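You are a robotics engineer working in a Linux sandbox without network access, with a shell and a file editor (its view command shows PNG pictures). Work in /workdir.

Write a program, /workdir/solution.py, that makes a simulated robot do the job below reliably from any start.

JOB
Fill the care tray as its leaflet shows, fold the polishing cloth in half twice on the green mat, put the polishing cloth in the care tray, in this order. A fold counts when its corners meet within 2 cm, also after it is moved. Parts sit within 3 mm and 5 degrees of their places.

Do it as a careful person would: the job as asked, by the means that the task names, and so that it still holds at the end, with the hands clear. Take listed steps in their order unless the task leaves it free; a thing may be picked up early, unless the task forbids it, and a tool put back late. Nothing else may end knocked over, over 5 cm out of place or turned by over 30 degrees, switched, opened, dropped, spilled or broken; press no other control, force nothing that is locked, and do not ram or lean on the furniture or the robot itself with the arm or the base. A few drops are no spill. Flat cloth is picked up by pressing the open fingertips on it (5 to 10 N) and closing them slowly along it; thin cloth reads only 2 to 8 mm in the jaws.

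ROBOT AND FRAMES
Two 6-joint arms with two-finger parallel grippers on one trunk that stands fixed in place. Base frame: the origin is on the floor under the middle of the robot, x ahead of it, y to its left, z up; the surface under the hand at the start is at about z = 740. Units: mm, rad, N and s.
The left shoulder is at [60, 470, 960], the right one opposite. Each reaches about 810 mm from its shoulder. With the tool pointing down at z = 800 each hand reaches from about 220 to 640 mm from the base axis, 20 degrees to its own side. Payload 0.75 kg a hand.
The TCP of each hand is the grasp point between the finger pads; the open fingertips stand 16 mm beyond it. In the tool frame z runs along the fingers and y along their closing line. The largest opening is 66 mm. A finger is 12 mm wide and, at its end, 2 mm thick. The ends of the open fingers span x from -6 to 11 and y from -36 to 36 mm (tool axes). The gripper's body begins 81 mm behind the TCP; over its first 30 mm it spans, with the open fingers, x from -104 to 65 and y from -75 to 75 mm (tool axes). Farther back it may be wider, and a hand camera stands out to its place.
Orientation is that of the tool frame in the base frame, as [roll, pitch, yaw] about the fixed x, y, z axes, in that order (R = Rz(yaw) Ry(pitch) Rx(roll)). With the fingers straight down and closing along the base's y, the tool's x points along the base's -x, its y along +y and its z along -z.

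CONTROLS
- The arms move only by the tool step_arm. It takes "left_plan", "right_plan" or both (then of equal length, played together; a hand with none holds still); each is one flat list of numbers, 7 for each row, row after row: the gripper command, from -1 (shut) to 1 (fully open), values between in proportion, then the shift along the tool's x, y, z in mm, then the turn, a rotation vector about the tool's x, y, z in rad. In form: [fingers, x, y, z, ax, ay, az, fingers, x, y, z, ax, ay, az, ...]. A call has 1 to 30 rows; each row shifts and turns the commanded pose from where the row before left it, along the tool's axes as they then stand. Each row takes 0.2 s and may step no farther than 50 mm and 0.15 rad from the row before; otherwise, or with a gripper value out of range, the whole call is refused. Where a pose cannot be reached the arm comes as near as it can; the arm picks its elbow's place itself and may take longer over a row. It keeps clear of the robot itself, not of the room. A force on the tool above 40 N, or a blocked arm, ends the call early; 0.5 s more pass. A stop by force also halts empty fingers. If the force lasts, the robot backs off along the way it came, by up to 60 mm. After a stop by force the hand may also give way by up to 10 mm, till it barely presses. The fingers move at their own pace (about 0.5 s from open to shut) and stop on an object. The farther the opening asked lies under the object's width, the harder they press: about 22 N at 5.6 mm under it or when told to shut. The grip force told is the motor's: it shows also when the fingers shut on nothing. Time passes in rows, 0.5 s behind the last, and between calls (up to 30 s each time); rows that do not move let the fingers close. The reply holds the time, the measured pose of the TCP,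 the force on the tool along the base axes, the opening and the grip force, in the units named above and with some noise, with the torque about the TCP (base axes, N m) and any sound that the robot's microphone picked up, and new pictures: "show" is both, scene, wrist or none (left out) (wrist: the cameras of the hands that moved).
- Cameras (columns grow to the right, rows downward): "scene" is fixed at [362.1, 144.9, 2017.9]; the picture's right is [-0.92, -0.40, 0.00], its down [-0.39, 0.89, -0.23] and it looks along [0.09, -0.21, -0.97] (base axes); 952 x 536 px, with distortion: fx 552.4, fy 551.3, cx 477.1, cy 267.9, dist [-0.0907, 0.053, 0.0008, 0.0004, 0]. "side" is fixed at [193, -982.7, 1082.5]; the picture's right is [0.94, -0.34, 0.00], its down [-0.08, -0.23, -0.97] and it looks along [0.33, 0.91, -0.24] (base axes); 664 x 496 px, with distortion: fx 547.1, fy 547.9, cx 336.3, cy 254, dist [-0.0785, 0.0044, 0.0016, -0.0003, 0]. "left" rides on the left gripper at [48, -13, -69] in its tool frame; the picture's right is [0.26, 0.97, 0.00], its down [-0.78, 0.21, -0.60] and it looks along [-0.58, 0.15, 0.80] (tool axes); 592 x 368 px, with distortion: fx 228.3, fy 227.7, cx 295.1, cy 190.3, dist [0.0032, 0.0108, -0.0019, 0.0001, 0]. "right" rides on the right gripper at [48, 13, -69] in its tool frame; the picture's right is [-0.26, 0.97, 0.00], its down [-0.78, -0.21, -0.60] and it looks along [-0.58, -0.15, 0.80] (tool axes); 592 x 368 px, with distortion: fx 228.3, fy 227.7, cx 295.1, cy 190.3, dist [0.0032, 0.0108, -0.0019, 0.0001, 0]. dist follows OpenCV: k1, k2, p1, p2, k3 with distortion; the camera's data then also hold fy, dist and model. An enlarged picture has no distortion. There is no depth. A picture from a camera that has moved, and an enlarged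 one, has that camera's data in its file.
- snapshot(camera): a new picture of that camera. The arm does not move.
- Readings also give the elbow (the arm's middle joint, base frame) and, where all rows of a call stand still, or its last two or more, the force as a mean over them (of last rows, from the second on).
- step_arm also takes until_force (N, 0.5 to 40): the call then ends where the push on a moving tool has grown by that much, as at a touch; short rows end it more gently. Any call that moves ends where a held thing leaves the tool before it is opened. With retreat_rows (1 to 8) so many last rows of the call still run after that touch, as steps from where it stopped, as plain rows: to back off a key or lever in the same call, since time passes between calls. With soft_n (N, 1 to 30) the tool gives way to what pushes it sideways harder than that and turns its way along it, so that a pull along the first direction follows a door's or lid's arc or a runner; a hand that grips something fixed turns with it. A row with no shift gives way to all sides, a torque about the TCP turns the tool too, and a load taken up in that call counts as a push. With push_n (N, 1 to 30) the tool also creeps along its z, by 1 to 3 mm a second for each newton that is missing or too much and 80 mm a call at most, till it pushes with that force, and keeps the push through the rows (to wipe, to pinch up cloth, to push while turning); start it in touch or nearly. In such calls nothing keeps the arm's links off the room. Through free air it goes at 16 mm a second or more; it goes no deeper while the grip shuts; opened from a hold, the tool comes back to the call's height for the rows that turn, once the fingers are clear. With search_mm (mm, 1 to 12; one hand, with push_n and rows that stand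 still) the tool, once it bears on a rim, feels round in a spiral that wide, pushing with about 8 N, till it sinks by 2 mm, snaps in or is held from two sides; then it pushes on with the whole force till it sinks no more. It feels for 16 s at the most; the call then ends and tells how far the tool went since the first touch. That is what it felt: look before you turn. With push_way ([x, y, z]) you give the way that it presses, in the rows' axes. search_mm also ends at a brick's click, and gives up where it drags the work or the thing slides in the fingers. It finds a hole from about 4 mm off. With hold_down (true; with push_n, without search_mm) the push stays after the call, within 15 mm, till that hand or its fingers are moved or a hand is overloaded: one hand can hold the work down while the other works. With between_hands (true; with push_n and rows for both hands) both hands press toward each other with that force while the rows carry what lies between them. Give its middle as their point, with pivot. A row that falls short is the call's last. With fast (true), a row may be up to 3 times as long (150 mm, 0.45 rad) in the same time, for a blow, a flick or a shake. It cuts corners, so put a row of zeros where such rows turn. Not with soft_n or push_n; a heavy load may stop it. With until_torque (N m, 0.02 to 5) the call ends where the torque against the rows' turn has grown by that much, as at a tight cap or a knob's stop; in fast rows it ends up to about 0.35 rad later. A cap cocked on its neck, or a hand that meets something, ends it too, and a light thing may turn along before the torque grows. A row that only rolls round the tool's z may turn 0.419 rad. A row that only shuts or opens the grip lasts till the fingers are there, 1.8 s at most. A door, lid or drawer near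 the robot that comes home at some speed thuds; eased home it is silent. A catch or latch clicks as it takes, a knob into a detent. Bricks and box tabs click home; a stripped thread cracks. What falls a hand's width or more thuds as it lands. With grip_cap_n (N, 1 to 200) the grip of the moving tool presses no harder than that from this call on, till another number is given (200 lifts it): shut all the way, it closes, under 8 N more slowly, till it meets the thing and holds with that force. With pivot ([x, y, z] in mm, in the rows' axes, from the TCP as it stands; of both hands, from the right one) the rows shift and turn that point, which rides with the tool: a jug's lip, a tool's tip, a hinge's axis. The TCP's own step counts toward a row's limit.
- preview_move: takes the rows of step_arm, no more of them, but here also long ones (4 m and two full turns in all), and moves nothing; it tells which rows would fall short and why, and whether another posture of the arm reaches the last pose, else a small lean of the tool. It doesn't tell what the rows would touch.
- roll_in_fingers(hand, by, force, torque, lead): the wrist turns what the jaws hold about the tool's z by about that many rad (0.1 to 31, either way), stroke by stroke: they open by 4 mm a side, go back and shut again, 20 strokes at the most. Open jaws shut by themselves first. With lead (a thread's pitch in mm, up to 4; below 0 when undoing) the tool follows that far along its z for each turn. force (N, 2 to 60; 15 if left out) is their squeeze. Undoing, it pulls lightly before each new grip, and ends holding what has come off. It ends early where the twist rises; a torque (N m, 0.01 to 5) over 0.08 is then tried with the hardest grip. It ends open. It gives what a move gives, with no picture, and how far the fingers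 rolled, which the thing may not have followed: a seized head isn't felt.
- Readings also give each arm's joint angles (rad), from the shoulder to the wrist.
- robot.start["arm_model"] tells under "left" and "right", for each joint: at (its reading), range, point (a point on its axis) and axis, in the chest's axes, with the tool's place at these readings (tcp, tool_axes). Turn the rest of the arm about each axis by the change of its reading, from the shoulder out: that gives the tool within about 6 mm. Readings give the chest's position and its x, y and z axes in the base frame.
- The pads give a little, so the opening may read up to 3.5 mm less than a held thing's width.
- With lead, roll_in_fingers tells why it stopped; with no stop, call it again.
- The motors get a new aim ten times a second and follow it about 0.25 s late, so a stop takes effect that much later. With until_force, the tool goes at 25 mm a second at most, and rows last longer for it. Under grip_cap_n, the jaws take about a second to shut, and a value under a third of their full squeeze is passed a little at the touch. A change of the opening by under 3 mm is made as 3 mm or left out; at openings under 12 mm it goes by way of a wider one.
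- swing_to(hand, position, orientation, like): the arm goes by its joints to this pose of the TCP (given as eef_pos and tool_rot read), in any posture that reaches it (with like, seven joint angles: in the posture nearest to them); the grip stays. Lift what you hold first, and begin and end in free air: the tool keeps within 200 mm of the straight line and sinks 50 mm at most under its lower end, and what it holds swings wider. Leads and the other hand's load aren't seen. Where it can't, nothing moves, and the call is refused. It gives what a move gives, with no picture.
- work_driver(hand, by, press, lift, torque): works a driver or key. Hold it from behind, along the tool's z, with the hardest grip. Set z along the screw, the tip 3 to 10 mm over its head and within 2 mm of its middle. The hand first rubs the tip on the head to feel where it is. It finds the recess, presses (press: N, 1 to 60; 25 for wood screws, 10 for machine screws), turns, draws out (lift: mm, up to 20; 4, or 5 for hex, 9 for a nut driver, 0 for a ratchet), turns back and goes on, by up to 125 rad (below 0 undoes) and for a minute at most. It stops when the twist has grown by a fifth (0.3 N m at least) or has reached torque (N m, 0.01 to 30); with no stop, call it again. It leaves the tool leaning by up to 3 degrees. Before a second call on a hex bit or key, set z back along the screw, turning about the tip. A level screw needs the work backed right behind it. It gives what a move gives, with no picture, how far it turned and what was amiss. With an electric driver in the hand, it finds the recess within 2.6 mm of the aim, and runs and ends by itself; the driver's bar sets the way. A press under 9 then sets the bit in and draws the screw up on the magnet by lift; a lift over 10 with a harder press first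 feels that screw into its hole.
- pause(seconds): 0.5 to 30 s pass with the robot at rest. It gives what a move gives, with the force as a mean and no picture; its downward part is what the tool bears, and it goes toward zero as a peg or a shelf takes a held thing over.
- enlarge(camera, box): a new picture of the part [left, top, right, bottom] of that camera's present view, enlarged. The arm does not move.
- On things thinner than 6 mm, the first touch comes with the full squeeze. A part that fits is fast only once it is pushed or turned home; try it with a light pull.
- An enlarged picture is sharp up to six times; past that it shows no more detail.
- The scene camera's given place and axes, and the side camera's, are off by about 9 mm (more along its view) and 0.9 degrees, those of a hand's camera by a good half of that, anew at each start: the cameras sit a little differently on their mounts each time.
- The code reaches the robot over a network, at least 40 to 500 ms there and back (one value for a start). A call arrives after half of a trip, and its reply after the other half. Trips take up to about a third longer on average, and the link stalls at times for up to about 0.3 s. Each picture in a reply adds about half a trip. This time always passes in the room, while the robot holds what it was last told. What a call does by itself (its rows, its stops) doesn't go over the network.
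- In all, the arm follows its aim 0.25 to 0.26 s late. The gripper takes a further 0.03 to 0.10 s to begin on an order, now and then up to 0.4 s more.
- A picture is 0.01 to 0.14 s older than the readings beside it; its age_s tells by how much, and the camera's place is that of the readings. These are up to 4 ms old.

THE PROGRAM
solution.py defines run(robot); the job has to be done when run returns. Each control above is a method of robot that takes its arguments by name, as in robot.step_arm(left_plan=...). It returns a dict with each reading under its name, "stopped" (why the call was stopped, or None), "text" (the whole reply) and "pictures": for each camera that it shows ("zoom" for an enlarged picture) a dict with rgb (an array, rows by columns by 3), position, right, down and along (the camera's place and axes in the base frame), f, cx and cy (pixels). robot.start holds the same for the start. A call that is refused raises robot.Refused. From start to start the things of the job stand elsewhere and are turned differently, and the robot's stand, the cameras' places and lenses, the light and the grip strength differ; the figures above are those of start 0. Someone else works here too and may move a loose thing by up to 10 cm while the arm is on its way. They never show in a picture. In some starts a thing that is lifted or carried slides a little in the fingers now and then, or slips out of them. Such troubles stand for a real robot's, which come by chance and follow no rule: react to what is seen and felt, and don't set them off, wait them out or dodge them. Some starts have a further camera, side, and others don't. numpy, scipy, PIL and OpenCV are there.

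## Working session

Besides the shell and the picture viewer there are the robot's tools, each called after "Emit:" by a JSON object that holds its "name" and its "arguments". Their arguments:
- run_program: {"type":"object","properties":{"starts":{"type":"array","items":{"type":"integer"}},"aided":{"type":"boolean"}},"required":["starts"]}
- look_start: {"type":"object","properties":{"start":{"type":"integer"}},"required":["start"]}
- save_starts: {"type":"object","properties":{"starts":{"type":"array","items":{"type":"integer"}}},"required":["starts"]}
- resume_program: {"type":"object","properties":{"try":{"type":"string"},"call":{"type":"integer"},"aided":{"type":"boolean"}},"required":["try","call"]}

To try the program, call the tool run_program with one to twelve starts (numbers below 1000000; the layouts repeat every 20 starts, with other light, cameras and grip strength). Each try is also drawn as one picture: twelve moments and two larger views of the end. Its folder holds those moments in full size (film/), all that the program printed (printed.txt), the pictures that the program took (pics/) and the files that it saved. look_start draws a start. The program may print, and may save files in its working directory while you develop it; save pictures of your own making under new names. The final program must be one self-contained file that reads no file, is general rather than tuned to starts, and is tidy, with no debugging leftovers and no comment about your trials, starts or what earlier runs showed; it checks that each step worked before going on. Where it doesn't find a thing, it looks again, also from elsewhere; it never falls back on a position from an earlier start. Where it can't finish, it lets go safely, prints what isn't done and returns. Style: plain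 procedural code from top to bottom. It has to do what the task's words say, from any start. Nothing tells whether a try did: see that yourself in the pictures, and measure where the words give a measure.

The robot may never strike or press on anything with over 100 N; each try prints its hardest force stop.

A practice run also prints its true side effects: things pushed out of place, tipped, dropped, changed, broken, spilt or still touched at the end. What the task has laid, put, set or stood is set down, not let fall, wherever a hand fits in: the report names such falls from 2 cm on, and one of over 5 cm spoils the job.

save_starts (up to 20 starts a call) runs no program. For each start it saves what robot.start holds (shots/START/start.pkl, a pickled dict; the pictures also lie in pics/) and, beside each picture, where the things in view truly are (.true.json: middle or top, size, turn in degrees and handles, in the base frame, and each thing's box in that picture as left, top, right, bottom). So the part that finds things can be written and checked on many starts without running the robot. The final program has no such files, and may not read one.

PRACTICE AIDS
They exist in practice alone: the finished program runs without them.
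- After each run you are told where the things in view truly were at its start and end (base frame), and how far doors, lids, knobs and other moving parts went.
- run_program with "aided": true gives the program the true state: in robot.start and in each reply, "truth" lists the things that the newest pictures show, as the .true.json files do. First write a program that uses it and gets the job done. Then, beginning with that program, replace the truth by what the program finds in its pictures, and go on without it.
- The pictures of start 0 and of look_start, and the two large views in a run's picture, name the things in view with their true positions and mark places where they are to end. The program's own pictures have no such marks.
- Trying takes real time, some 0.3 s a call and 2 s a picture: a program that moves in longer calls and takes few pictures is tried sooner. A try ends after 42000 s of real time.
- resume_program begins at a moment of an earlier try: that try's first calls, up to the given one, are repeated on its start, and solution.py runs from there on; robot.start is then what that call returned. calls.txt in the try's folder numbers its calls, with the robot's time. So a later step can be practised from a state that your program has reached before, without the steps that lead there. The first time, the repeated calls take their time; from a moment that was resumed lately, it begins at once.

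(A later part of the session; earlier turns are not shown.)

```bash
cd /workdir && cat s3_survey.py | head -5; cat s4_parts_eye.py
```

```text
# ---------------------------------------------------------------- finding the bench

def begin(robot):
    """Everything that the program knows: the arms, the cameras, and the unknowns with their spread."""
    start = robot.start
# ---------------------------------------------------------------- seeing the parts
# A part's pose has its origin in the middle of its foot and z along its height.

def shape_of(name):
    return STAND if name == "stand" else PARTS[name]


def distance_to(name, pose, points):
    """Roughly how far these points lie outside that thing; below zero inside it."""
    shape, local = shape_of(name), (points - pose[:3, 3]) @ pose[:3, :3]
    height = local[..., 2]
    if "box" in shape:
        aside = (np.abs(local[..., :2]) - shape["box"]).max(-1)
    else:
        levels = np.array([piece[1:] for piece in shape["stack"]], float)
        aside = np.hypot(local[..., 0], local[..., 1]) - np.interp(height, levels[:, :2].ravel(), levels[:, 2:].ravel())
    return np.maximum(aside, np.maximum(-height, height - shape["height"]))


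def pieces_of(name):
    """The thing as convex pieces: the colour and the corners of each."""
    shape = shape_of(name)
    if "box" in shape:
        (x, y), z = shape["box"], shape["height"]
        return [(shape["colour"], np.array([(i * x, j * y, k * z) for i in (-1, 1) for j in (-1, 1) for k in (0, 1)], float))]
    return [(colour, np.vstack([ring(UP * low, lower, 16)[:, 0], ring(UP * high, upper, 16)[:, 0]]))
            for colour, low, high, lower, upper in shape["stack"]]


def own_outline(name, eye):
    """The edges and the limbs of a thing in its own frame, for a camera at `eye` in that frame."""
    shape, lines = shape_of(name), []
    if "box" in shape:
        corners = pieces_of(name)[0][1]
        for a, b in [(a, b) for a in range(8) for b in range(a) if a ^ b in (1, 2, 4)]:
            middle = (corners[a] + corners[b]) / 2
            lines.append(straight(corners[a], corners[b], unit(corners.mean(0) - middle),
                                  int(np.linalg.norm(corners[a] - corners[b]) / 3) + 2))
        return np.vstack(lines)
    below, was_facing = None, eye[2] < 0
    for colour, low, high, lower, upper in shape["stack"] + [(None, shape["height"], None, 0, 0)]:
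        rim = ring(UP * low, max(lower, below[1]) if below else lower, 16 + int(shape["width"]))
        if colour:
            limb = (lower + (upper - lower) / (high - low) * (eye[2] - low)) / np.hypot(eye[0], eye[1])
            facing = -rim[:, 2] @ heading(bearing(eye)) > limb
            for sign in (-1, 1) if abs(limb) < 0.98 else ():
                outward = heading(bearing(eye) + sign * np.arccos(limb))
                lines.append(straight(UP * low + lower * outward, UP * high + upper * outward, -outward, int((high - low) / 3)))
        else:
            facing = np.full(len(rim), eye[2] > low)
        lines.append(rim[(facing != was_facing) | facing & bool(colour and below and below[0] != colour)])
        below, was_facing = (colour, upper), facing
    return np.vstack(lines)


def visible_outline(w, view, name, pose):
    """Those rows of the thing's own outline that neither it, the tray nor another known thing covers."""
    eye = view.pose[:3, 3]
    outline = own_outline(name, carry(np.linalg.inv(pose), eye))
    points = carry(pose, outline[:, 0])
    rays = points[:, None] + unit(eye - points)[:, None] * np.r_[1:12, 12:130:3][:, None]
    in_tray = carry(np.linalg.inv(tray_pose(w)), points)
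    sunk = (np.abs(in_tray[:, :2]) < TRAY_HALF).all(1) & (in_tray[:, 0] < INSERT_END) & (in_tray[:, 2] < INSERT_TOP - 1.5)
    free = (distance_to(name, pose, rays).min(1) > -0.25) & ~sunk
    for other, place in w.parts.items():
        if other != name:
            free &= distance_to(other, place, rays).min(1) > 1
    return outline[free]


def pixels_per_mm(view, points):
    return view.focal[0] / np.maximum(20, (points - view.pose[:3, 3]) @ view.pose[:3, 2])


def fit_part(w, view, name, guess, spread, reach):
    """Fit a part's edges in a picture. `spread` holds, as columns, the twists by which it may be off.

    Bright or rounded things look a little larger or smaller than they are, so their swell is fitted too.
    Returns the pose and the share of its visible edges that were found where that pose has them."""
    pose, amounts = guess, np.zeros(spread.shape[1] + 1)

    def placed(outline):
        return carry_outline(pose, outline - 0.25 * amounts[-1] * outline[:, 2:] * [[1], [0], [0]])

    for width in reaches(reach * pixels_per_mm(view, guess[:3, 3])):
        outline = visible_outline(w, view, name, pose)
        if len(outline) < 10:
            return pose, 0.0
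        pixels, normals, found, visible = find_edges(view, view.tint, placed(outline), width, 0.07)
        outline, pixels, normals = (rows[found & visible] for rows in (outline, pixels, normals))
        for scale in (width, width / 2, width / 3):
            points, _, inward = np.moveaxis(placed(outline), 1, 0)
            slopes, misses = edge_slopes(view, points, normals), ((pixels - project(view, points)) * normals).sum(1)
            slopes = np.c_[twist_slopes(slopes, points, pose[:3, 3]) @ spread, -0.25 * (slopes * inward).sum(1)]
            amounts = amounts + robust_step(slopes, misses, max(scale, 1), np.eye(len(amounts)), amounts)[0]
            pose = nudged(guess, spread @ amounts[:-1])
    return pose, (np.abs(misses) < 0.6 + 0.4 * pixels_per_mm(view, points)).sum() / max(25, visible.sum())


def on_the_level(shift, swing=0.4):
    """The spread of a thing that may have shifted and turned on a level top."""
    return np.diag([shift, shift, 0.3, 0.002, 0.002, swing])


def learn_cast(w, view):
    """Take the mat's margin as that camera's measure of colour."""
    margin = carry(mat_pose(w), oblong(UP * MAT_TOP, np.subtract(MAT_HALF, 8), 60)[:, 0])
    tints = sample(np.where(view.hidden[..., None], np.float32(np.nan), view.tint), project(view, margin))
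    w.casts[view.name] = np.nanmedian(tints, axis=0)


def likeness(w, view, colour):
    """How much each pixel looks like that colour, from 0 to 1."""
    if colour not in view.likeness:
        middle, width = COLOURS[colour]
        away = (((view.tint - w.casts[view.name] - middle) / width) ** 2).sum(-1)
        view.likeness[colour] = (np.exp(-away ** 2 / 40) * ~view.hidden).astype(np.float32)
    return view.likeness[colour]


def paint(view, name, pose):
    """Weights for each of the thing's colours, high on it and negative just around it, and their top left pixel."""
    pieces, level = pieces_of(name), carry(np.linalg.inv(pose), view.pose[:3, 3])[2]
    pieces.sort(key=lambda piece: -abs(piece[1][:, 2].mean() - level))
    hulls = [project(view, carry(pose, corners)) for _, corners in pieces]
    margin = int(4 * pixels_per_mm(view, pose[:3, 3])) + 1
    corner = np.vstack(hulls).min(0).astype(int) - margin
    labels = np.zeros((np.vstack(hulls).max(0).astype(int) + margin + 1 - corner)[::-1], np.uint8)
    colours = sorted({colour for colour, _ in pieces})
    for (colour, _), hull in zip(pieces, hulls):
        cv2.fillConvexPoly(labels, cv2.convexHull((hull - corner).round().astype(np.int32)), 1 + colours.index(colour))
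    outside, weights, total = ndimage.distance_transform_edt(labels == 0) > margin / 4, {}, 1e-9
    for index, colour in enumerate(colours, 1):
        inside = labels == index
        if colour in COLOURS and inside.any():
            around, size = outside & (ndimage.distance_transform_edt(~inside) < margin), np.sqrt(inside.sum())
            weights[colour] = inside / size - around * size / max(around.sum(), 2.5 * size * margin)
            total += size
    return {colour: (weight / total).astype(np.float32) for colour, weight in weights.items()}, corner


def point_under(view, pixel, height):
    """The point at that height which an enlarged picture shows at this pixel."""
    ray = view.pose[:3, :3] @ np.r_[(pixel - view.centre) / view.focal, 1]
    return view.pose[:3, 3] + ray * (height - view.pose[2, 3]) / ray[2]


def match_colours(w, view, name, pose, reach):
    """Slide the thing's colours over the picture, up to `reach` mm from this pose: the best score and pose."""
    weights, corner = paint(view, name, pose)
    reach, scores = int(reach * pixels_per_mm(view, pose[:3, 3])), 0
    for colour, weight in weights.items():
        window = cv2.warpAffine(likeness(w, view, colour), np.c_[np.eye(2), reach - corner],
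                                tuple(int(size + 2 * reach) for size in weight.shape[::-1]))
        scores = scores + cv2.matchTemplate(window, weight, cv2.TM_CCORR)
    shift = np.array(np.unravel_index(scores.argmax(), scores.shape)[::-1]) - reach
    middle = carry(pose, UP * 0.6 * shape_of(name)["height"])
    return scores.max(), shifted(pose, point_under(view, project(view, middle) + shift, middle[2]) - middle)


def ground_under(w, point):
    """The point of the bench, mat or tray that lies under this one."""
    on_mat, in_tray = (carry(np.linalg.inv(pose), point)[:2] for pose in (mat_pose(w), tray_pose(w)))
    height = CLOTH_TOP if (np.abs(on_mat) < MAT_HALF).all() else 0
    if (np.abs(in_tray) < TRAY_HALF).all():
        height = INSERT_TOP if in_tray[0] < INSERT_END else TRAY_FLOOR
    return np.array([point[0], point[1], bench_z(w) + height])


def standing(name, spot):
    return [frame(spot, turn(UP * yaw)) for yaw in ANY_TURN[:12 if "box" in shape_of(name) else 1]]


def lying(name, spot):
    shape = PARTS[name]
    rests = zip((0, np.pi / 2), shape["box"]) if "box" in shape else [(0, shape["width"] / 2)]
    return [frame(spot + UP * rise, turn(UP * yaw) @ turn([0, -np.pi / 2, 0]) @ turn(UP * roll)) @ frame(UP * -shape["height"] / 2)
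            for roll, rise in rests for yaw in ANY_TURN]


def middle_of(name, pose):
    return carry(pose, UP * shape_of(name)["height"] / 2)


def search(w, view, name, guesses, reach):
    """A score of at most 1 and the likeliest pose of the thing within `reach` mm of one of these guesses.

    Places where a hand has missed it before score less."""
    rough = sorted((match_colours(w, view, name, pose, reach) for pose in guesses), key=lambda found: -found[0])
    best, tried = (0.0, None), []
    for _, pose in rough:
        middle = middle_of(name, pose)
        taken = any(distance_to(other, place, middle) < 2 for other, place in w.parts.items() if other != name)
        if len(tried) < 10 and not taken and sum(np.linalg.norm(middle - other) < 30 for other in tried) < 3:
            tried.append(middle)
            pose, edges = fit_part(w, view, name, match_colours(w, view, name, pose, 10)[1], on_the_level(3), 3)
            score = np.sqrt(max(0, match_colours(w, view, name, pose, 0)[0]) * edges)
            score *= 0.6 ** sum(missed == name and np.linalg.norm(place - middle) < 15 for missed, place in w.misses)
            best = max(best, (score, pose), key=lambda found: found[0])
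    return best
```

```bash
cd /workdir && cat s5_parts.py
```

```text
# ---------------------------------------------------------------- keeping clear

def solid(corners, step):
    """Points that fill a block whose 8 corners are ordered as a 2 x 2 x 2 array."""
    corners = np.reshape(corners, (2, 2, 2, 3)).astype(float)
    shares = [np.linspace(0, 1, 2 + int(np.linalg.norm(np.diff(corners, axis=k), axis=-1).max() / step)) for k in range(3)]
    return np.einsum("ia,jb,kc,abcd->ijkd", *[np.c_[1 - share, share] for share in shares], corners, optimize=True).reshape(-1, 3)


def hand_points(gap):
    body = [[(x, y, z) for x in xs for y in ys for z in zs] for xs, ys, zs in HAND_BODY]
    return np.vstack([solid(block, 7) for block in finger_blocks(gap)] + [solid(block, 12) for block in body])


def corners_of(name, pose):
    return carry(pose, np.vstack([corners for _, corners in pieces_of(name)]))


def moving_points(w, hand):
    """Points of the hand and of the part that it holds, in the tip frame."""
    arm, points = w.arms[hand], hand_points(max(w.arms[hand].gap, w.reading[hand + "_finger_gap"]))
    return np.vstack([points, corners_of(arm.holds, arm.held)]) if arm.holds else points


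def room_around(w, points, apart_from=None):
    """How near these points come to the bench, the tray or a known thing. Room below counts fourfold."""
    local = carry(np.linalg.inv(tray_pose(w)), points)
    beyond, height = (np.abs(local[:, :2]) - TRAY_HALF).max(1), local[:, 2]
    rim = np.maximum(np.abs(beyond + TRAY_WALL / 2) - TRAY_WALL / 2, height - TRAY_TOP)
    insert = np.maximum(np.maximum(beyond, local[:, 0] - INSERT_END), 4 * (height - INSERT_TOP))
    return min([rim.min(), insert.min(), 4 * height.min()] +
               [distance_to(name, pose, points).min() for name, pose in w.parts.items() if name != apart_from])


def roll_of(w, hand, pose):
    """How far the wrist is turned away from straight ahead."""
    return wrap(bearing(pose[:3, 1]) - np.pi / 2 - bearing(pose[:3, 3] - w.arms[hand].shoulder))


def way_between(w, hand, start, end):
    """Poses from start to end, with the wrist turning the way that its range allows."""
    yaws = [bearing(pose[:3, 3] - w.arms[hand].shoulder) + roll_of(w, hand, pose) for pose in (start, end)]
    first, last = (turn(-UP * yaw) @ pose[:3, :3] for yaw, pose in zip(yaws, (start, end)))
    return [frame(start[:3, 3] + share * (end[:3, 3] - start[:3, 3]),
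                  turn(UP * np.interp(share, (0, 1), yaws)) @ turn(share * turn_of(last @ first.T)) @ first)
            for share in np.linspace(0, 1, 25)]


def travel(w, hand, goal, stride=30.0):
    """Come down on a pose, by a way just high enough that the hand and its load pass over everything."""
    points, way = moving_points(w, hand), way_between(w, hand, true_pose(w, hand), shifted(goal, UP * 20))
    lows = [carry(pose, points)[:, 2].min() - bench_z(w) for pose in way]
    for level in range(22, 220, 10):
        lifted = [shifted(pose, UP * max(0, level - low)) for pose, low in zip(way, lows)]
        if all(room_around(w, carry(pose, points)) > 16 for pose in lifted):
            break
    glide(w, {hand: lifted + [goal]}, stride)


def park(w, hand):
    if np.linalg.norm(difference(park_pose(w, hand), true_pose(w, hand))[:3]) > 60:
        travel(w, hand, park_pose(w, hand), 45)


def rise(w, hand, height):
    """Go straight up till the tip is that far above the bench."""
    pose = true_pose(w, hand)
    if pose[2, 3] < bench_z(w) + height - 5:
        glide(w, {hand: [shifted(pose, UP * (bench_z(w) + height - pose[2, 3]))]}, 18)


# ---------------------------------------------------------------- choosing how to hold a part
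# A hold is the part's pose in the tip frame.

def like_places(name, pose, price=0.0):
    """This pose with the part turned about its height in every way that leaves it as it was."""
    return [(price, pose @ frame(0, turn(UP * angle))) for angle in ANY_TURN[::12 if "box" in PARTS[name] else 1]]


def standing_places(name, spot):
    """Ways to stand a part on this spot. A stick is best turned so that it faces both arms."""
    return [(8 * ("box" in PARTS[name]) * abs(wrap(yaw - np.pi / 4, np.pi / 2)), frame(spot, turn(UP * yaw))) for yaw in ANY_TURN]


def lying_places(w, hand, name, spot):
    """Ways to lay a part on this spot with its top toward that arm, which can then stand it up."""
    toward = bearing(w.arms[hand].shoulder - spot)
    return [(4 * abs(wrap(bearing(pose[:3, 2]) - toward)), pose @ frame(0, turn(UP * roll)))
            for pose in lying(name, spot) for roll in (0, np.pi) if abs(wrap(bearing(pose[:3, 2]) - toward)) < 0.7]


def width_in(name, held):
    shape = PARTS[name]
    if "box" in shape:
        return 2 * np.abs(held[1, :2]) @ shape["box"]
    return shape["width"]


def gripped(name, held):
    """The hold once the jaws have centred the part and set it square between them."""
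    angle = bearing(held[1, :2])
    angle -= wrap(angle, np.pi / 2) if "box" in PARTS[name] else 0
    pivot = carry(held, UP * -(held[:3, 3] @ held[:3, 2]))
    squaring = turn(np.cross(held[:3, :3] @ heading(angle), [0, 1, 0]))
    return frame(pivot * [1, 0, 1], squaring) @ frame(-pivot) @ held


def ways_to_hold(name, upright):
    """Holds with their prices. A lying part is held aslant, so that the hand can stand it up."""
    shape = PARTS[name]
    sides = [(side + off, 25 * abs(off)) for side in (0, np.pi / 2) for off in (0, -0.3, 0.3)] if "box" in shape else [(0, 0)]
    leans = (12, 0, 20, 28, 36, 44, -12, -24) if upright else (56, 48, 64, 76, 90, 104, 120, 132, -48, -56, -70, -90, -110, -130)
    for side, price in sides:
        for rank, height in enumerate(shape["grips"]):
            for lean in leans:
                axes = hand_axes(side, np.radians(lean))
                grip = frame(UP * height + (6 if upright else 2.5) * axes[:, 2], axes)
                yield price + 2 * rank + abs(abs(lean) - leans[0]) / 8 + 2 * (lean < 0), np.linalg.inv(grip)


def best_place(w, hand, name, held, places, opening):
    """Of these priced poses of a held part, the one that suits the hand best, and its whole price."""
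    options, best, points = [], (np.inf, None), hand_points(min(OPEN, width_in(name, held) + opening))
    for price, place in places:
        pose = place @ np.linalg.inv(held)
        if abs(pose[2, 1]) < 0.15 and pose[2, 2] < -0.2:
            spare = min(reach_to_spare(w, hand, near) for near in (pose, shifted(pose, UP * 90), outlook_for(name, place, pose)))
            if spare > 8:
                options.append((price + roll_of(w, hand, pose) ** 2 + max(0, 45 - spare) ** 2 / 200, place, pose))
    for price, place, pose in sorted(options, key=lambda option: option[0]):
        room = room_around(w, carry(pose, points), name) if price < best[0] else 0
        if room > 1.5:
            best = min(best, (price + max(0, 10 - room) ** 2 / 4, place), key=lambda pair: pair[0])
    return best


def choose_hold(w, hand, name, goals):
    """The price of bringing a part to one of these poses, the best hold, and the part's pose as turned for it."""
    best = (np.inf, None, None)
    for price, held in sorted(ways_to_hold(name, w.parts[name][2, 2] > 0.9), key=lambda way: way[0]):
        if price < best[0]:
            taking, place = best_place(w, hand, name, held, like_places(name, w.parts[name]), 16)
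            if price + taking < best[0]:
                putting = best_place(w, hand, name, gripped(name, held), goals, 9)[0]
                best = min(best, (price + taking + putting, held, place), key=lambda plan: plan[0])
    return best


# ---------------------------------------------------------------- finding the parts

def spots_around(w, middle, half, step):
    return [ground_under(w, point) for point in ground_grid(middle, half, step, 0).reshape(-1, 3)]


def look_at_spots(w, camera, spots, margin):
    return look(w, camera, np.vstack([np.add(spots, (x, y, z)) for x in (-margin, margin) for y in (-margin, margin) for z in (0, 90)]))


def guesses_at(w, name, spots, stances):
    in_stand = [w.parts["stand"] @ frame((0, y, 4)) for y in (-40, 40)] if "pen" in name and "stand" in w.parts else []
    in_hole = [hole_pose(w, name)] if name in PARTS and name in w.parts else []
    return in_stand + in_hole + [pose for spot in spots for stance in stances for pose in stance(name, spot)]


def hunt(w, name):
    """Look for a thing all over the bench, standing or fallen: from above, then through the hands' cameras."""
    stances, best = (standing,) if name == "stand" else (standing, lying), (0.0, None)
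    last = w.parts[name][:3, 3] if name in w.parts else carry(mat_pose(w), (0, 300, 0))
    areas = [last] + sorted((carry(mat_pose(w), (x, y, 0)) for x in (-90, 190) for y in (-420, -140, 140, 420)),
                            key=lambda area: np.linalg.norm(area - last))
    for area in areas:
        spots = spots_around(w, area, (100, 100), 100)
        found = search(w, look_at_spots(w, "scene", spots, 70), name, guesses_at(w, name, spots, stances), 60)
        best = max(best, found, key=lambda found: found[0])
        note('   hunt', name, area, round(found[0], 2), None if found[1] is None else found[1][:3, 2:].T.ravel())
        if best[0] > 0.62:
            return best[1]
    for area in areas[:5] if best[1] is None else [best[1][:3, 3]] + areas[:4]:
        hand = "left" if area[1] > 0 else "right"
        way = (area - w.arms[hand].shoulder) * [1, 1, 0]
        outlook = w.arms[hand].shoulder + unit(way) * np.clip(np.linalg.norm(way) - 90, 260, 530)
        travel(w, hand, frame([*outlook[:2], bench_z(w) + 190], hand_axes(bearing(way))), 45)
        view = look(w, hand)
        score, pose = search(w, view, name, guesses_at(w, name, spots_around(w, area, (120, 120), 60), stances), 35)
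        note('   hunt', hand, name, area, round(score, 2), None if pose is None else pose[:3, 2:].T.ravel())
        park(w, hand)
        if score > 0.62:
            return pose
    if best[0] < 0.45:
        raise Stuck(f"the {name} was not found")
    return best[1]


def find_parts(w):
    """Make sure of every part that is not in the tray or in a hand, where it was or else anew."""
    zone = spots_around(w, carry(mat_pose(w), (40, 330, 0)), (220, 165), 110)
    names = [name for name in PARTS if name not in w.seated and name not in [arm.holds for arm in w.arms.values()]]
    if "stand" not in w.parts:
        view, names = look_at_spots(w, "scene", zone, 50), ["stand"] + names
    elif names:
        view = look_at_spots(w, "scene", [w.parts[name][:3, 3] for name in names], 60)
    lost = []
    for name in names:
        if name in w.parts:
            score, pose = search(w, view, name, [w.parts[name]], 5)
        else:
            score, pose = search(w, view, name, guesses_at(w, name, [] if "pen" in name else zone, (standing,)), 10 if "pen" in name else 70)
        note('   seen', name, round(score, 2), '' if name not in w.parts or pose is None else (pose - w.parts[name])[:3, 3])
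        if score > (0.36 if name in w.parts else 0.5):
            w.parts[name] = pose
        else:
            lost.append(name)
    for name in lost:
        w.parts[name] = hunt(w, name)


def relay_spot(w, name):
    """A free, even place that both hands reach well. A pen may topple on the cloth, so it needs the bare mat."""
    grid, radius = carry(mat_pose(w), ground_grid((0, 0), MAT_HALF, 2, MAT_TOP)), PARTS[name]["width"] / 2
    cloth = is_yellow(colours_at(look(w, "scene", grid[::20, ::20].reshape(-1, 3)), grid))
    cloth = ndimage.binary_fill_holes(ndimage.binary_opening(cloth, iterations=2))
    bare, covered = (2 * ndimage.distance_transform_edt(np.pad(mask, 1))[1:-1, 1:-1] for mask in (~cloth, cloth))
    prices = np.max([np.linalg.norm(grid - arm.shoulder, axis=2) for arm in w.arms.values()], axis=0) + np.abs(grid[..., 1]) / 4
    prices += 1.2 * np.maximum(0, w.state[0] - MAT_HALF[0] + 70 - grid[..., 0])
    prices += np.where(cloth, 250 * ("pen" in name) + 8 * np.maximum(0, radius + 18 - covered), 12 * np.maximum(0, radius + 12 - bare))
    best = (np.inf, None)
    for index in np.argsort(prices, axis=None):
        index = np.unravel_index(index, prices.shape)
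        if prices[index] > best[0]:
            break
        price = prices[index] + 3 * max(0, 70 - room_around(w, grid[index][None] + UP * 30, name))
        best = min(best, (price, grid[index] + UP * (CLOTH_TOP - MAT_TOP) * cloth[index]), key=lambda pair: pair[0])
    return best[1]


def see_tray(w):
    """See where the tray is now, with both hands out of the way."""
    for hand in HANDS:
        park(w, hand)
    before = tray_pose(w)
    if not track_tray(w) and not track_tray(w):
        raise Stuck("the care tray was not found")
    note('   tray', difference(tray_pose(w), before)[[0, 1, 5]] * [1, 1, 57])


# ---------------------------------------------------------------- taking and setting down

def look_at_part(w, hand, name, pose, margin=14.0):
    return look(w, hand, np.vstack([corners_of(name, pose) + margin * heading(k * np.pi / 2) for k in range(4)]))


def best_fit(w, view, name, guesses, spread, reach):
    """Fit from one guess after the other, till a fit is good."""
    best = (guesses[0], 0.0)
    for guess in guesses:
        best = max(best, fit_part(w, view, name, guess, spread, reach), key=lambda fit: fit[1])
        if best[1] > 0.72:
            break
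    return best


def outlook_for(name, pose, grip):
    """The pose above a grip from which the hand's camera has the part in view."""
    return shifted(grip, (corners_of(name, pose)[:, 2].max() + 18 - grip[2, 3]) * (UP - grip[:3, 2] * [1, 1, 0]))


def take(w, hand, name, held):
    """Look at a part from close by, come down on it and grip it."""
    arm, pose = w.arms[hand], w.parts[name]
    grip = pose @ np.linalg.inv(held)
    arm.gap = min(OPEN, width_in(name, held) + 16)
    outlook = outlook_for(name, pose, grip)
    while room_around(w, carry(outlook, moving_points(w, hand))) < 10:
        outlook = shifted(outlook, UP * 10)
    travel(w, hand, outlook, 40)
    view, guesses = look_at_part(w, hand, name, pose), [pose] + [shifted(pose, 7 * heading(angle)) for angle in ANY_TURN[::4]]
    pose, edges = best_fit(w, view, name, guesses, np.diag([4, 4, 1.2, 0.02, 0.02, 0.3]), 6)
    if edges < 0.55:
        pose, edges = best_fit(w, view, name, [shifted(guesses[0], UP * 3)] + guesses, np.diag([4, 4, 2.2, 0.04, 0.04, 0.3]), 6)
    note(name, hand, 'moved', difference(pose, w.parts[name])[:3], round(edges, 2), 'lean', np.degrees(np.arccos(-grip[2, 2])).round(), 'yaw', np.degrees(bearing(grip[:3, 1]) - np.pi / 2).round(), 'spare', round(reach_to_spare(w, hand, grip)), 'room', round(room_around(w, carry(grip, moving_points(w, hand)), name), 1))
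    if edges < (0.35 if any(missed == name for missed, _ in w.misses) else 0.5):
        w.misses.append((name, middle_of(name, w.parts[name])))
        raise Setback(f"the {name} is not where it was")
    w.parts[name], grip = pose, pose @ np.linalg.inv(held)
    travel(w, hand, shifted(grip, UP * 14), 20)
    for attempt in range(3):
        glide(w, {hand: [grip]}, 6)
        miss = carry(np.linalg.inv(grip), true_pose(w, hand)[:3, 3])
        note('   miss', miss)
        if np.abs(miss).max() < 3.5 or attempt == 2:
            break
        glide(w, {hand: [shifted(grip, UP * 30), shifted(grip, UP * 14)]}, 8)
    opening, width = arm.gap, width_in(name, gripped(name, held))
    set_gap(w, {hand: np.r_[np.linspace(opening, width - 2, 5), 0, 0]})
    gap = w.reading[hand + "_finger_gap"]
    note('   shut', _state(w, [hand]))
    if not width - 5 < gap < width + 3:
        set_gap(w, {hand: [opening] * 2})
        raise Setback(f"the {hand} hand did not get the {name}")
    arm.holds, arm.load, arm.held = name, gap, gripped(name, np.linalg.inv(true_pose(w, hand)) @ w.parts.pop(name))


def check_hold(w, hand, view=None):
    """See how the part sits in the fingers: it may have slid down or swung about the pads."""
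    arm = w.arms[hand]
    view = view or look_at_part(w, hand, arm.holds, true_pose(w, hand) @ arm.held, 20)
    check_grip(w, hand)
    tip = view.pose @ np.linalg.inv(arm.lens)
    pads, guess = carry(tip, (0, 0, -8)), tip @ arm.held
    spread = np.c_[np.kron(np.eye(2), tip[:3, :3]) * [0.5, 0.5, 0.5, 0.015, 0.06, 0.02], np.r_[3 * UP, 0, 0, 0]]
    spread[:3] += np.cross(spread[3:].T, guess[:3, 3] - pads).T
    guesses = [frame(pads - UP * slide, turn(tip[:3, 1] * swing)) @ frame(-pads) @ guess
               for swing in (0, 0.13, -0.13, 0.26, -0.26) for slide in (0, 7, 14)]
    pose, edges = best_fit(w, view, arm.holds, guesses, spread, 4)
    note('   hold', (np.linalg.inv(tip) @ pose - arm.held)[:3, 3], 'tilt', np.degrees(np.cross(guess[:3, 2], pose[:3, 2]) @ tip[:3, :3]), round(edges, 2))
    if edges > 0.4:
        arm.held = np.linalg.inv(tip) @ pose


def let_go(w, hand, opening):
    arm, gap = w.arms[hand], w.reading[hand + "_finger_gap"]
    w.parts[arm.holds], arm.holds = true_pose(w, hand) @ arm.held, None
    set_gap(w, {hand: np.minimum(OPEN, gap + np.array([-3, 0, 3, opening, opening]))})


def foot_of(w, hand):
    return true_pose(w, hand) @ w.arms[hand].held


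def set_down(w, hand, places):
    """Set the held part down in one of these poses, a little firmly, so that it is not let fall."""
    arm, name = w.arms[hand], w.arms[hand].holds
    place = best_place(w, hand, name, arm.held, places, 9)[1]
    if place is None:
        place = foot_of(w, hand)
        place = shifted(place, places[0][1][:3, 3] - place[:3, 3] + UP * (place[2, 3] - corners_of(name, place)[:, 2].min()))

    def over(height):
        return shifted(place, UP * height) @ np.linalg.inv(arm.held)

    travel(w, hand, over(18))
    check_hold(w, hand)
    glide(w, {hand: [over(18), over(8)]}, 6)
    for depth in (2.5, 4, 6):
        touched = glide(w, {hand: [over(-depth)]}, 2.5, until_force=6)
        note('   down', touched, (foot_of(w, hand) - place)[:3, 3], np.degrees(np.cross(place[:3, 2], foot_of(w, hand)[:3, 2])), _state(w, [hand]))
        if foot_of(w, hand)[2, 3] < place[2, 3] + depth - 2:
            break
    let_go(w, hand, min(26, 9 + room_around(w, carry(true_pose(w, hand), moving_points(w, hand)))))
    w.parts[name] = shifted(place, (w.parts[name] - place)[:3, 3] * [1, 1, 0])
    rise(w, hand, PARTS[name]["height"] + 25)


def look_at_hole(w, name):
    """From one picture, see how the part sits in the right hand and where exactly its hole is."""
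    mouth = carry(hole_pose(w, name), UP * HOLE_DEPTH)
    view = look(w, "right", np.vstack([ring(mouth, 50, 8)[:, 0], true_pose(w, "right")[:3, 3]]))
    check_hold(w, "right", view)
    for other, place in [*w.parts.items(), (name, foot_of(w, "right"))]:
        for _, corners in pieces_of(other):
            hide(view, carry(place, corners), 3)
    w.spread[TRAY, TRAY] += np.diag([2.0, 2.0, 0.008]) ** 2
    before = hole_pose(w, name)[:3, 3] - true_pose(w, 'right')[:3, 3]
    found = calibrate(w, view, ["holes"], 7 * pixels_per_mm(view, mouth))
    note('   holes', found, hole_pose(w, name)[:3, 3] - true_pose(w, 'right')[:3, 3] - before)
    return found


def is_seated(w, name):
    """Look whether the part under the right hand sits down in its hole, and note where it is."""
    place = hole_pose(w, name)
    guesses = [shifted(place, UP * height) for height in (0, 8, HOLE_DEPTH)]
    view = look_at_part(w, "right", name, place)
    pose, edges = best_fit(w, view, name, guesses, np.diag([1.0, 1.0, 3.0, 0.03, 0.03, 0.05]), 4)
    note('   SEAT', name, difference(pose, place)[:3], np.degrees(np.arccos(pose[2, 2])).round(1), round(edges, 2))
    if edges < 0.45 or pose[2, 3] > place[2, 3] + HOLE_DEPTH / 2:
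        w.parts[name] = pose if edges > 0.45 else w.parts[name]
        return False
    w.seated.append(name)
    w.parts[name] = place
    return True


def seat(w, name):
    """Put the part in the right hand into its hole. Returns whether it went in.

    The hand tilts a little on its way down, so that all joints keep running and none sticks."""
    hand, arm = "right", w.arms["right"]
    place = best_place(w, hand, name, arm.held, like_places(name, hole_pose(w, name)), 9)[1]
    if place is None:
        return False
    spin, errors, allowance = np.linalg.inv(hole_pose(w, name)) @ place, [], np.zeros(3)
    tilts = [0.003 * heading(bearing(place[:3, 3] - arm.shoulder) + angle) for angle in ANY_TURN[3::6]]

    def over(height, tilt=np.zeros(3)):
        twist = np.r_[allowance + UP * (HOLE_DEPTH + height), tilt * max(height, -5)]
        return nudged(hole_pose(w, name) @ spin, twist) @ np.linalg.inv(arm.held)

    def miss():
        return (foot_of(w, hand) - hole_pose(w, name))[:3, 3]

    for attempt in range(8):
        camera_side = over(0)[:3, 0]
        for height in (22, 45):
            travel(w, hand, shifted(over(height), -(22 + (33 + height) * camera_side[2]) * camera_side * [1, 1, 0]))
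            if look_at_hole(w, name):
                break
        else:
            raise Setback(f"the hole for the {name} is not where it was")
        joints = joints_for(w, hand, over(0), read_joints(w, hand))
        tilt = max(tilts, key=lambda tilt: np.abs(joints_for(w, hand, over(15, tilt), joints) - joints)[:5].min())
        glide(w, {hand: [over(max(30, height), tilt), over(12, tilt)]}, 8)
        glide(w, {hand: [over(level, tilt) for level in (0, -5, -HOLE_DEPTH - 4)]}, 3, until_force=3.5)
        note('   went', miss(), w.reading['right_force'])
        if 3 < miss()[2] < HOLE_DEPTH - 3 or miss()[2] > HOLE_DEPTH + 3:
            glide(w, {hand: [shifted(true_pose(w, hand), -UP * (miss()[2] + 4))]}, 3, until_force=5)
            note('   more', miss(), w.reading['right_force'])
        if miss()[2] < 4:
            check_hold(w, hand)
        if miss()[2] < 4:
            let_go(w, hand, 9)
            rise(w, hand, PARTS[name]["height"] + 25)
            if not is_seated(w, name):
                raise Setback(f"the {name} does not sit in its hole")
            return True
        errors.append((miss() - allowance) * [1, 1, 0])
        allowance = 0.25 * attempt * heading(2.4 * attempt) - np.sum(errors, axis=0) / (len(errors) + 1.5)
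        glide(w, {hand: [shifted(true_pose(w, hand), UP * (HOLE_DEPTH + 22 - miss()[2]))]}, 7)
    return False


def stand_for_right(w, name, spot):
    """Stand a part on the spot. A fallen one may first have to be laid there the other way round."""
    for laying in (False, True):
        goals = {hand: lying_places(w, hand, name, spot) if laying else standing_places(name, spot) for hand in HANDS}
        plans = {hand: choose_hold(w, hand, name, goals[hand]) for hand in HANDS}
        hand = min(HANDS, key=lambda hand: plans[hand][0])
        if plans[hand][1] is not None:
            _, held, w.parts[name] = plans[hand]
            take(w, hand, name, held)
            set_down(w, hand, goals[hand])
            if laying:
                raise Setback(f"the {name} had to be turned round")
            return
    raise Stuck(f"the {name} is out of reach")


def bring_to_tray(w, name):
    """Take a part with the right hand and seat it. One out of its reach is first stood on the mat for it."""
    see_tray(w)
    find_parts(w)
    spot, goals = relay_spot(w, name), like_places(name, hole_pose(w, name))
    if name in w.parts and w.parts[name][2, 2] > 0.9 and np.linalg.norm((w.parts[name] - hole_pose(w, name))[:2, 3]) < 16:
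        above = carry(hole_pose(w, name), UP * (PARTS[name]["height"] + 35))
        travel(w, "right", frame(above, hand_axes(bearing(above - w.arms["right"].shoulder), 0.2)))
        if is_seated(w, name):
            return
    if w.arms["left"].holds:
        set_down(w, "left", standing_places(name, spot))
    elif not w.arms["right"].holds and (w.parts[name][2, 2] < 0.9 or choose_hold(w, "right", name, goals)[0] > 5):
        stand_for_right(w, name, spot)
    park(w, "left")
    if not w.arms["right"].holds:
        _, held, place = choose_hold(w, "right", name, goals)
        if held is None:
            raise Setback(f"the right hand has no hold on the {name}")
        w.parts[name] = place
        take(w, "right", name, held)
    if not seat(w, name):
        set_down(w, "right", standing_places(name, spot))
        raise Setback(f"the {name} did not go into its hole")
```

```bash
cd /workdir && cat devhook.py r1.py q17.py; cat nn.sh rr.sh build.sh; cat dd2.py d34.py d36.py
```

```text
# ================================================================ development only
import pickle as _pickle, time as _time, traceback as _tb
np.set_printoptions(precision=2, suppress=True, linewidth=170)
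import builtins as _b
def note(*a): _b.print(*a, file=open('notes.txt', 'a'))
class _Logger:
    def __init__(s, robot):
        s._r = robot; s.start = robot.start; s.Refused = robot.Refused; s.log = [('start', {}, s._pack(robot.start))]
    def _pack(s, r):
        d = dict(r); d['pictures'] = {}
        for c, p in (r.get('pictures') or {}).items():
            p = dict(p); p['png'] = cv2.imencode('.png', p.pop('rgb')[:, :, ::-1], [cv2.IMWRITE_PNG_COMPRESSION, 1])[1]; d['pictures'][c] = p
        return d
    def __getattr__(s, name):
        def f(**kw):
            r = getattr(s._r, name)(**kw)
            if r.get('stopped') and 'as was asked' not in r['stopped']: note('   !!', len(s.log), r['stopped'][:110])
            s.log.append((name, kw, s._pack(r))); return r
        return f
def _truth(r): return {t['name'].replace('touch up ', '').replace('filler ', '') + ('_top' if 'top' in t else ''): t for t in r.get('truth', [])}
_run = run
def run(robot):
    if getattr(robot, 'replaying', False) is True: return _run(robot)
    lg = _Logger(robot); t = _time.process_time()
    try: _run(lg)
    except Exception: _tb.print_exc()
    finally:
        _pickle.dump(lg.log, open('log.pkl', 'wb')); print('cpu', round(_time.process_time() - t, 1))
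def _save(w, name):
    d = dict(vars(w)); n = len(w.robot.log) - 1 + getattr(w, 'calls0', 0); d.pop('robot'); d.pop('reading'); d['calls0'] = n
    _pickle.dump(d, open(f'ckpt_{name}.pkl', 'wb')); note('checkpoint', name, 'after call', n)
def _load(robot, run, name):
    import glob
    w = SimpleNamespace(**_pickle.load(open(glob.glob(f'/workdir/runs/{run}/ckpt_{name}.pkl')[0], 'rb')))
    w.robot, w.reading = robot, robot.start
    for a in w.arms.values(): vars(a).setdefault('holds', None); vars(a).setdefault('held', None); vars(a).setdefault('load', 0.0); vars(a).setdefault('barred', []); vars(a).setdefault('trail', [])
    vars(w).setdefault('casts', {}); vars(w).setdefault('misses', [])
    return w
def _snap(w, cam='scene', around=None):
    if around is None: return call(w, 'snapshot', camera=cam)
    v = make_view(w.sidepic, cam) if cam == 'side' else w.lenses[cam]
    v.pose = v.told
    px = project(v, around); size = np.array(v.rgb.shape[1::-1]); half = size / 2 * np.clip((np.ptp(px, axis=0) / size).max(), 1 / 6, 0.9)
    mid = np.clip((px.min(0) + px.max(0)) / 2, half, size - half)
    return call(w, 'enlarge', camera=cam, box=[float(x) for x in np.r_[mid - half, mid + half]])
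def _state(w, hands=HANDS):
    return ' '.join(f"{h[0]}: p{true_pose(w, h)[:3, 3].round(1)} F{np.array(w.reading[h + '_force'])} gap {w.reading[h + '_finger_gap']} {w.reading[h + '_finger_force']}" for h in hands)
def _mine(w, r, p):
    m = _truth(r).get('green mat_top'); w.true_mat = m['top'] if m else w.true_mat
    return carry(mat_pose(w), np.array(p, float) - w.true_mat + [0, 0, 2])
def _corners(w, tag=''):
    r = _snap(w, 'scene', carry(mat_pose(w), oblong((0, -100, 0), (200, 330), 2)[:, 0])); c = _truth(r).get('polishing cloth')
    if c is None: note(tag, 'cloth not seen'); return None
    C = _mine(w, r, c['own_corners']); w.hull = _mine(w, r, c['corners']); note(tag, C.round().astype(int).tolist(), 'hull', w.hull[:, :2].round().astype(int).tolist(), c['top_z'], c['lies_open']); return C
def _side(w):
    if w.sidepic is not None: _snap(w, 'side', carry(mat_pose(w), oblong((0, -100, 50), (200, 200), 2)[:, 0]))

def _last_truth(w):
    for _, _, r in w.robot.log[::-1]:
        if r.get('pictures'): return r
def _judge(w, tag, snap=False):
    if 'truth' not in w.robot.start: return
    if snap: _snap(w, 'scene', carry(mat_pose(w), oblong((0, 0, 0), (200, 220), 2)[:, 0]))
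    r = _last_truth(w); c = _truth(r).get('polishing cloth')
    if c is None: note(tag, 'cloth not seen'); return
    C = _mine(w, r, c['own_corners']); d = lambda a, b: (C[a] - C[b]).round().astype(int).tolist(); n = lambda a, b: round(float(np.linalg.norm(C[a] - C[b])))
    if tag == 'FOLD1': note(tag, 'gaps', n(0, 3), n(1, 2), d(0, 3), d(1, 2), 'top', c['top_z'])
    else: note(tag, 'worst', max(n(a, b) for a in range(4) for b in range(a)), 'from FR: NR', d(1, 2), 'NL', d(0, 2), 'FL', d(3, 2), 'top', c['top_z'])
    if tag == 'BAY': note('   hull in bay', (carry(np.linalg.inv(tray_pose(w)), _mine(w, r, c['corners']))[:, :2] - BAY_MIDDLE).round().tolist())
def _hang(w):
    if 'truth' not in w.robot.start: return
    r = _snap(w, 'scene', carry(mat_pose(w), oblong((0, 0, 80), (200, 220), 2)[:, 0])); c = _truth(r).get('polishing cloth')
    if c is None: return
    C = _mine(w, r, c['own_corners']); note('   HANG near, far', [round(true_pose(w, h)[2, 3] - C[k, 2]) for h, k in (('left', 0), ('left', 3), ('right', 1), ('right', 2))])
def _fake(w):
    w.seated = list(PARTS); w.parts = {n: hole_pose(w, n) for n in PARTS}
    for _, _, r in w.robot.log:
        m = _truth(r).get('green mat_top')
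        if m: w.true_mat = m['top']

def _film(w, hand):
    if not getattr(w, 'film', False): return
    p = true_pose(w, hand)[:3, 3]; note('   film', _state(w, [hand]))
    _snap(w, 'side', np.array([p + (x, y, z) for x in (-110, 110) for y in (-60, 60) for z in (min(-90, 730 - p[2]), 50)])); _snap(w, hand); _judge(w, '   now')
def _sidepic(w):
    import json
    d = json.load(open('/workdir/runs/033_start12/pics/000_side.json')); L = _pickle.load(open('/workdir/runs/033_start12/log.pkl', 'rb'))
    p = dict(L[0][2]['pictures']['side']); p['rgb'] = cv2.imdecode(p['png'], 1); w.sidepic = p; w.film = True

def _start_no():
    import os
    return int(os.getcwd().split('start')[-1].split('_')[0])
def _own(w):
    r = _snap(w, 'scene', carry(mat_pose(w), oblong((-60, 0, 0), (140, 200), 2)[:, 0])); c = _truth(r).get('polishing cloth')
    return _mine(w, r, c['own_corners'])

def _close(w, hand):
    if getattr(w, 'close', False): look(w, hand, carry(true_pose(w, hand), [(x, y, 0) for x in (-25, 25) for y in (-45, 45)]))

_PEEKS = []
def _peek(w, hand, edge, inward, v):
    _PEEKS.append((edge, inward, v.pose, v.focal, v.centre, v.rgb, v.hidden, w.casts[hand])); _pickle.dump(_PEEKS, open('peeks.pkl', 'wb'))
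def _shot(w, hand):
    look(w, hand, carry(true_pose(w, hand), [(x, y, z) for x in (-25, 25) for y in (-70, 70) for z in (-10, 40)]))
def _limit(w):
    T = _truth(w.robot.start); m = w.true_mat; lim = 99
    for n, t in T.items():
        if n in PARTS and t['centre'][0] < m[0] + 25 + max(0, 467 - m[0]) - 30 + t['size'][0] / 2: lim = min(lim, t['centre'][1] - t['size'][0] / 2 - 5 - (m[1] + 150))
    w.pull_limit = lim; note('pull limit', lim)

_RIDGES = []
def _ridge(w, hand):
    v = look(w, hand, carry(true_pose(w, hand), [(x, y, 0) for x in (-10, 35) for y in (-30, 30)]))
    _RIDGES.append((hand, true_pose(w, hand), v.pose, v.focal, v.centre, cv2.imencode('.png', v.rgb)[1], np.packbits(v.hidden), w.casts[hand])); _pickle.dump(_RIDGES, open('ridges.pkl', 'wb'))

_begin, _persist = begin, persist
def begin(robot):
    w = _begin(robot); m = _truth(robot.start).get('green mat_top'); w.true_mat = m['top'] if m else None; w.step_no = 0
    return w
def persist(w, step, *arguments, **kw):
    _persist(w, step, *arguments, **kw); w.step_no += 1; _save(w, f'step{w.step_no}')
def smooth(w, variant):
    corners, points = see_cloth(w)
    edge, inward = w.lower_edge; far = np.cross(inward, UP); hand = 'right'
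    corner = on_outline(points, edge + 45 * inward, -far); corner = corner - 45 * inward
    at = lambda x, y, z: corner + far * x + inward * y + UP * z
    way = {0: [(-34, 20, 30), (-34, 20, 6.5), (-22, 20, 6.5), (-22, 20, 35)], 1: [(-34, 20, 30), (-34, 20, 4), (-22, 20, 4), (-22, 20, 35)],
           2: [(-118, 20, 30), (-112, 20, 12), (6, 14, 11), (10, 14, 35)]}[variant]
    for lean in np.radians([0, 6, 12, 18, 24, 30, 38]):
        poses = [frame(at(*p), hand_axes(bearing(inward) - np.pi / 2, lean)) for p in way]
        if all(within_reach(w, hand, p) for p in poses): break
    w.arms[hand].gap = 0.0 if variant < 2 else 14.0
    say = lambda tag: note('  ', tag, ((true_pose(w, hand)[:3, 3] - corner) @ np.array([far, inward, UP]).T).round(1))
    travel(w, hand, poses[0])
    if variant == 1:
        glide(w, {hand: [shifted(poses[1], UP * 8)]}, 5); glide(w, {hand: [shifted(poses[1], -UP * 6)]}, 3, until_force=3); say('down')
        glide(w, {hand: [shifted(true_pose(w, hand), far * 12)]}, 3, **pressing(w, hand, 2.0))
    else:
        glide(w, {hand: poses[1:2]}, 4); say('down')
        glide(w, {hand: poses[2:3]}, 3 if variant == 0 else 8)
    say('drawn')
    glide(w, {hand: [shifted(true_pose(w, hand), UP * 30)]}, 8)
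def run(robot):
    w = begin(robot); m = _truth(robot.start).get('green mat_top'); w.true_mat = m['top'] if m else None
    survey(w); find_parts(w); _save(w, 'survey')
    persist(w, change_cloth, fold_first, "flat", "folded once"); _save(w, 'fold1')
    persist(w, change_cloth, fold_second, "folded once", "folded twice"); _save(w, 'fold2')
    v = _start_no() % 3; smooth(w, v); see_cloth(w); _judge(w, f'FOLD2 smooth{v}'); _save(w, 'smooth')
    persist(w, change_cloth, stow_cloth, "folded twice", "in the tray")
#!/bin/bash
# notes of the newest run (all its starts), filtered by an optional pattern
cd /workdir; n=$(ls runs | tail -1 | cut -d_ -f1); for d in runs/${2:-$n}_*; do echo "== $d"; grep -E "${1:-.}" $d/notes.txt | cut -c1-190; grep -E "Error|Stuck|Setback|not done" $d/printed.txt | cut -c1-160; done
#!/bin/bash
# compact cloth summary of a run
cd /workdir; ./nn.sh 'FOLD1 g|fold 2:|jog|swept|lifted|FOLD2|BAY|!! .*force|failed|SETBACK' $1 | sed -E 's/ top [0-9.]+//; s/from FR: //; s/ length [0-9]+//; s/\] \[[-0-9. ]+\] -?[0-9.]+$/]/; s/(FOLD1 gaps [0-9]+ [0-9]+).*/\1/; s/, /,/g; s/  +/ /g; s/== runs\//\n/' | tr '\n' ' ' | sed -E 's/ +([0-9]{3}_start)/\n\1/g; s/ (FOLD2|BAY)/\n      \1/g'; echo
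#!/bin/bash
cd /workdir; cat s[0-8]_*.py "$@" devhook.py > solution.py; python3 -m py_compile solution.py
import pickle,glob,sys,numpy as np,cv2
from montage import montage
np.set_printoptions(precision=2,suppress=True,linewidth=200)
exec(''.join(open(f).read() for f in sorted(glob.glob('s[0-8]_*.py'))))
note=print; _state=lambda *a:''
def unpack(r):
    r=dict(r); r['pictures']={c:dict(p,rgb=cv2.imdecode(p['png'],1)[:,:,::-1]) for c,p in r['pictures'].items()}; return r
def world(d,ck):
    L=pickle.load(open(f'runs/{d}/log.pkl','rb')); w=SimpleNamespace(**pickle.load(open(f'runs/{d}/ckpt_{ck}.pkl','rb'))); w.reading=[r for n,kw,r in L[:w.calls0+1] if 'left_eef_pos' in r][-1]; return L,w
def at(w,L,k):
    "make the next look() return call k"
    w.reading=[r for n,kw,r in L[:k] if 'left_eef_pos' in r][-1]; w.robot=SimpleNamespace(enlarge=lambda **kw:unpack(L[k][2]),snapshot=lambda **kw:unpack(L[k][2]),log=[])
def truth(r): return {t['name'].replace('touch up ','').replace('filler ','')+('_top' if 'top' in t else ''):t for t in r.get('truth',[])}
def draw(w,view,name,pose,im=None,col=(0,0,255)):
    im=view.rgb[:,:,::-1].copy() if im is None else im
    for p in project(view,carry(pose,visible_outline(w,view,name,pose)[:,0])): cv2.circle(im,tuple(int(v) for v in p),1,col,-1)
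    return im
import sys,pickle,cv2,re,numpy as np
from montage import montage
# d34.py run starts step cols : last scene zoom before that checkpoint, with true corners
run,starts,step=sys.argv[1],sys.argv[2].split(','),sys.argv[3]; ims=[]
for s in starts:
    d=f'runs/{run}_start{s}'; L=pickle.load(open(d+'/log.pkl','rb')); T=open(d+'/notes.txt').read()
    first=int(re.search(r'first call (\d+)',T)[1]) if 'first call' in T else 0
    m=re.search(rf'checkpoint {step} after call (\d+)',T); n=int(m[1])-first if m else len(L)-1
    r=[r for k,kw,r in L[:n+1] if k=='enlarge' and kw['camera']=='scene'][-1]; p=r['pictures']['zoom']; im=cv2.imdecode(p['png'],1)
    hsv=cv2.cvtColor(im,cv2.COLOR_BGR2HSV); ys,xs=np.nonzero(cv2.morphologyEx(((hsv[...,0]>20)&(hsv[...,0]<35)&(hsv[...,1]>110)).astype(np.uint8),cv2.MORPH_OPEN,np.ones((9,9))))
    cx,cy=int(np.median(xs)),int(np.median(ys)); h=int(p['f']*105/1275); im=cv2.getRectSubPix(im,(2*h,2*h),(cx,cy)); im=cv2.resize(im,(360,360),interpolation=cv2.INTER_AREA)
    g=im.astype(np.float32); g=np.clip((g-g[180,180].mean())*2+150,0,255).astype(np.uint8); cv2.putText(g,'s'+s,(30,16),0,.55,(255,255,255),2); ims.append(g)
montage(ims,int(sys.argv[4]),'v/a.png')
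import pickle,glob,sys,cv2,re,numpy as np
from montage import montage
ims=[]
for run in sys.argv[1:]:
  for f in sorted(glob.glob(f'runs/{run}*/ridges.pkl')):
    hang=re.findall(r'HANG near, far (.*)',open(f.replace('ridges.pkl','notes.txt')).read())
    for hand,tip,pose,focal,centre,png,hid,cast in pickle.load(open(f,'rb')):
        im=cv2.imdecode(png,1)[...,::-1]; im=cv2.resize(im,(240,150),interpolation=cv2.INTER_AREA)
        h=eval(hang[0]) if hang else [0]*4; cv2.putText(im,f"{f.split('start')[1][:3]}{hand[0]} {h[:2] if hand=='left' else h[2:]}",(30,14),0,.45,(255,255,255),1); ims.append(im)
montage(ims,6,'v/a.png')
```

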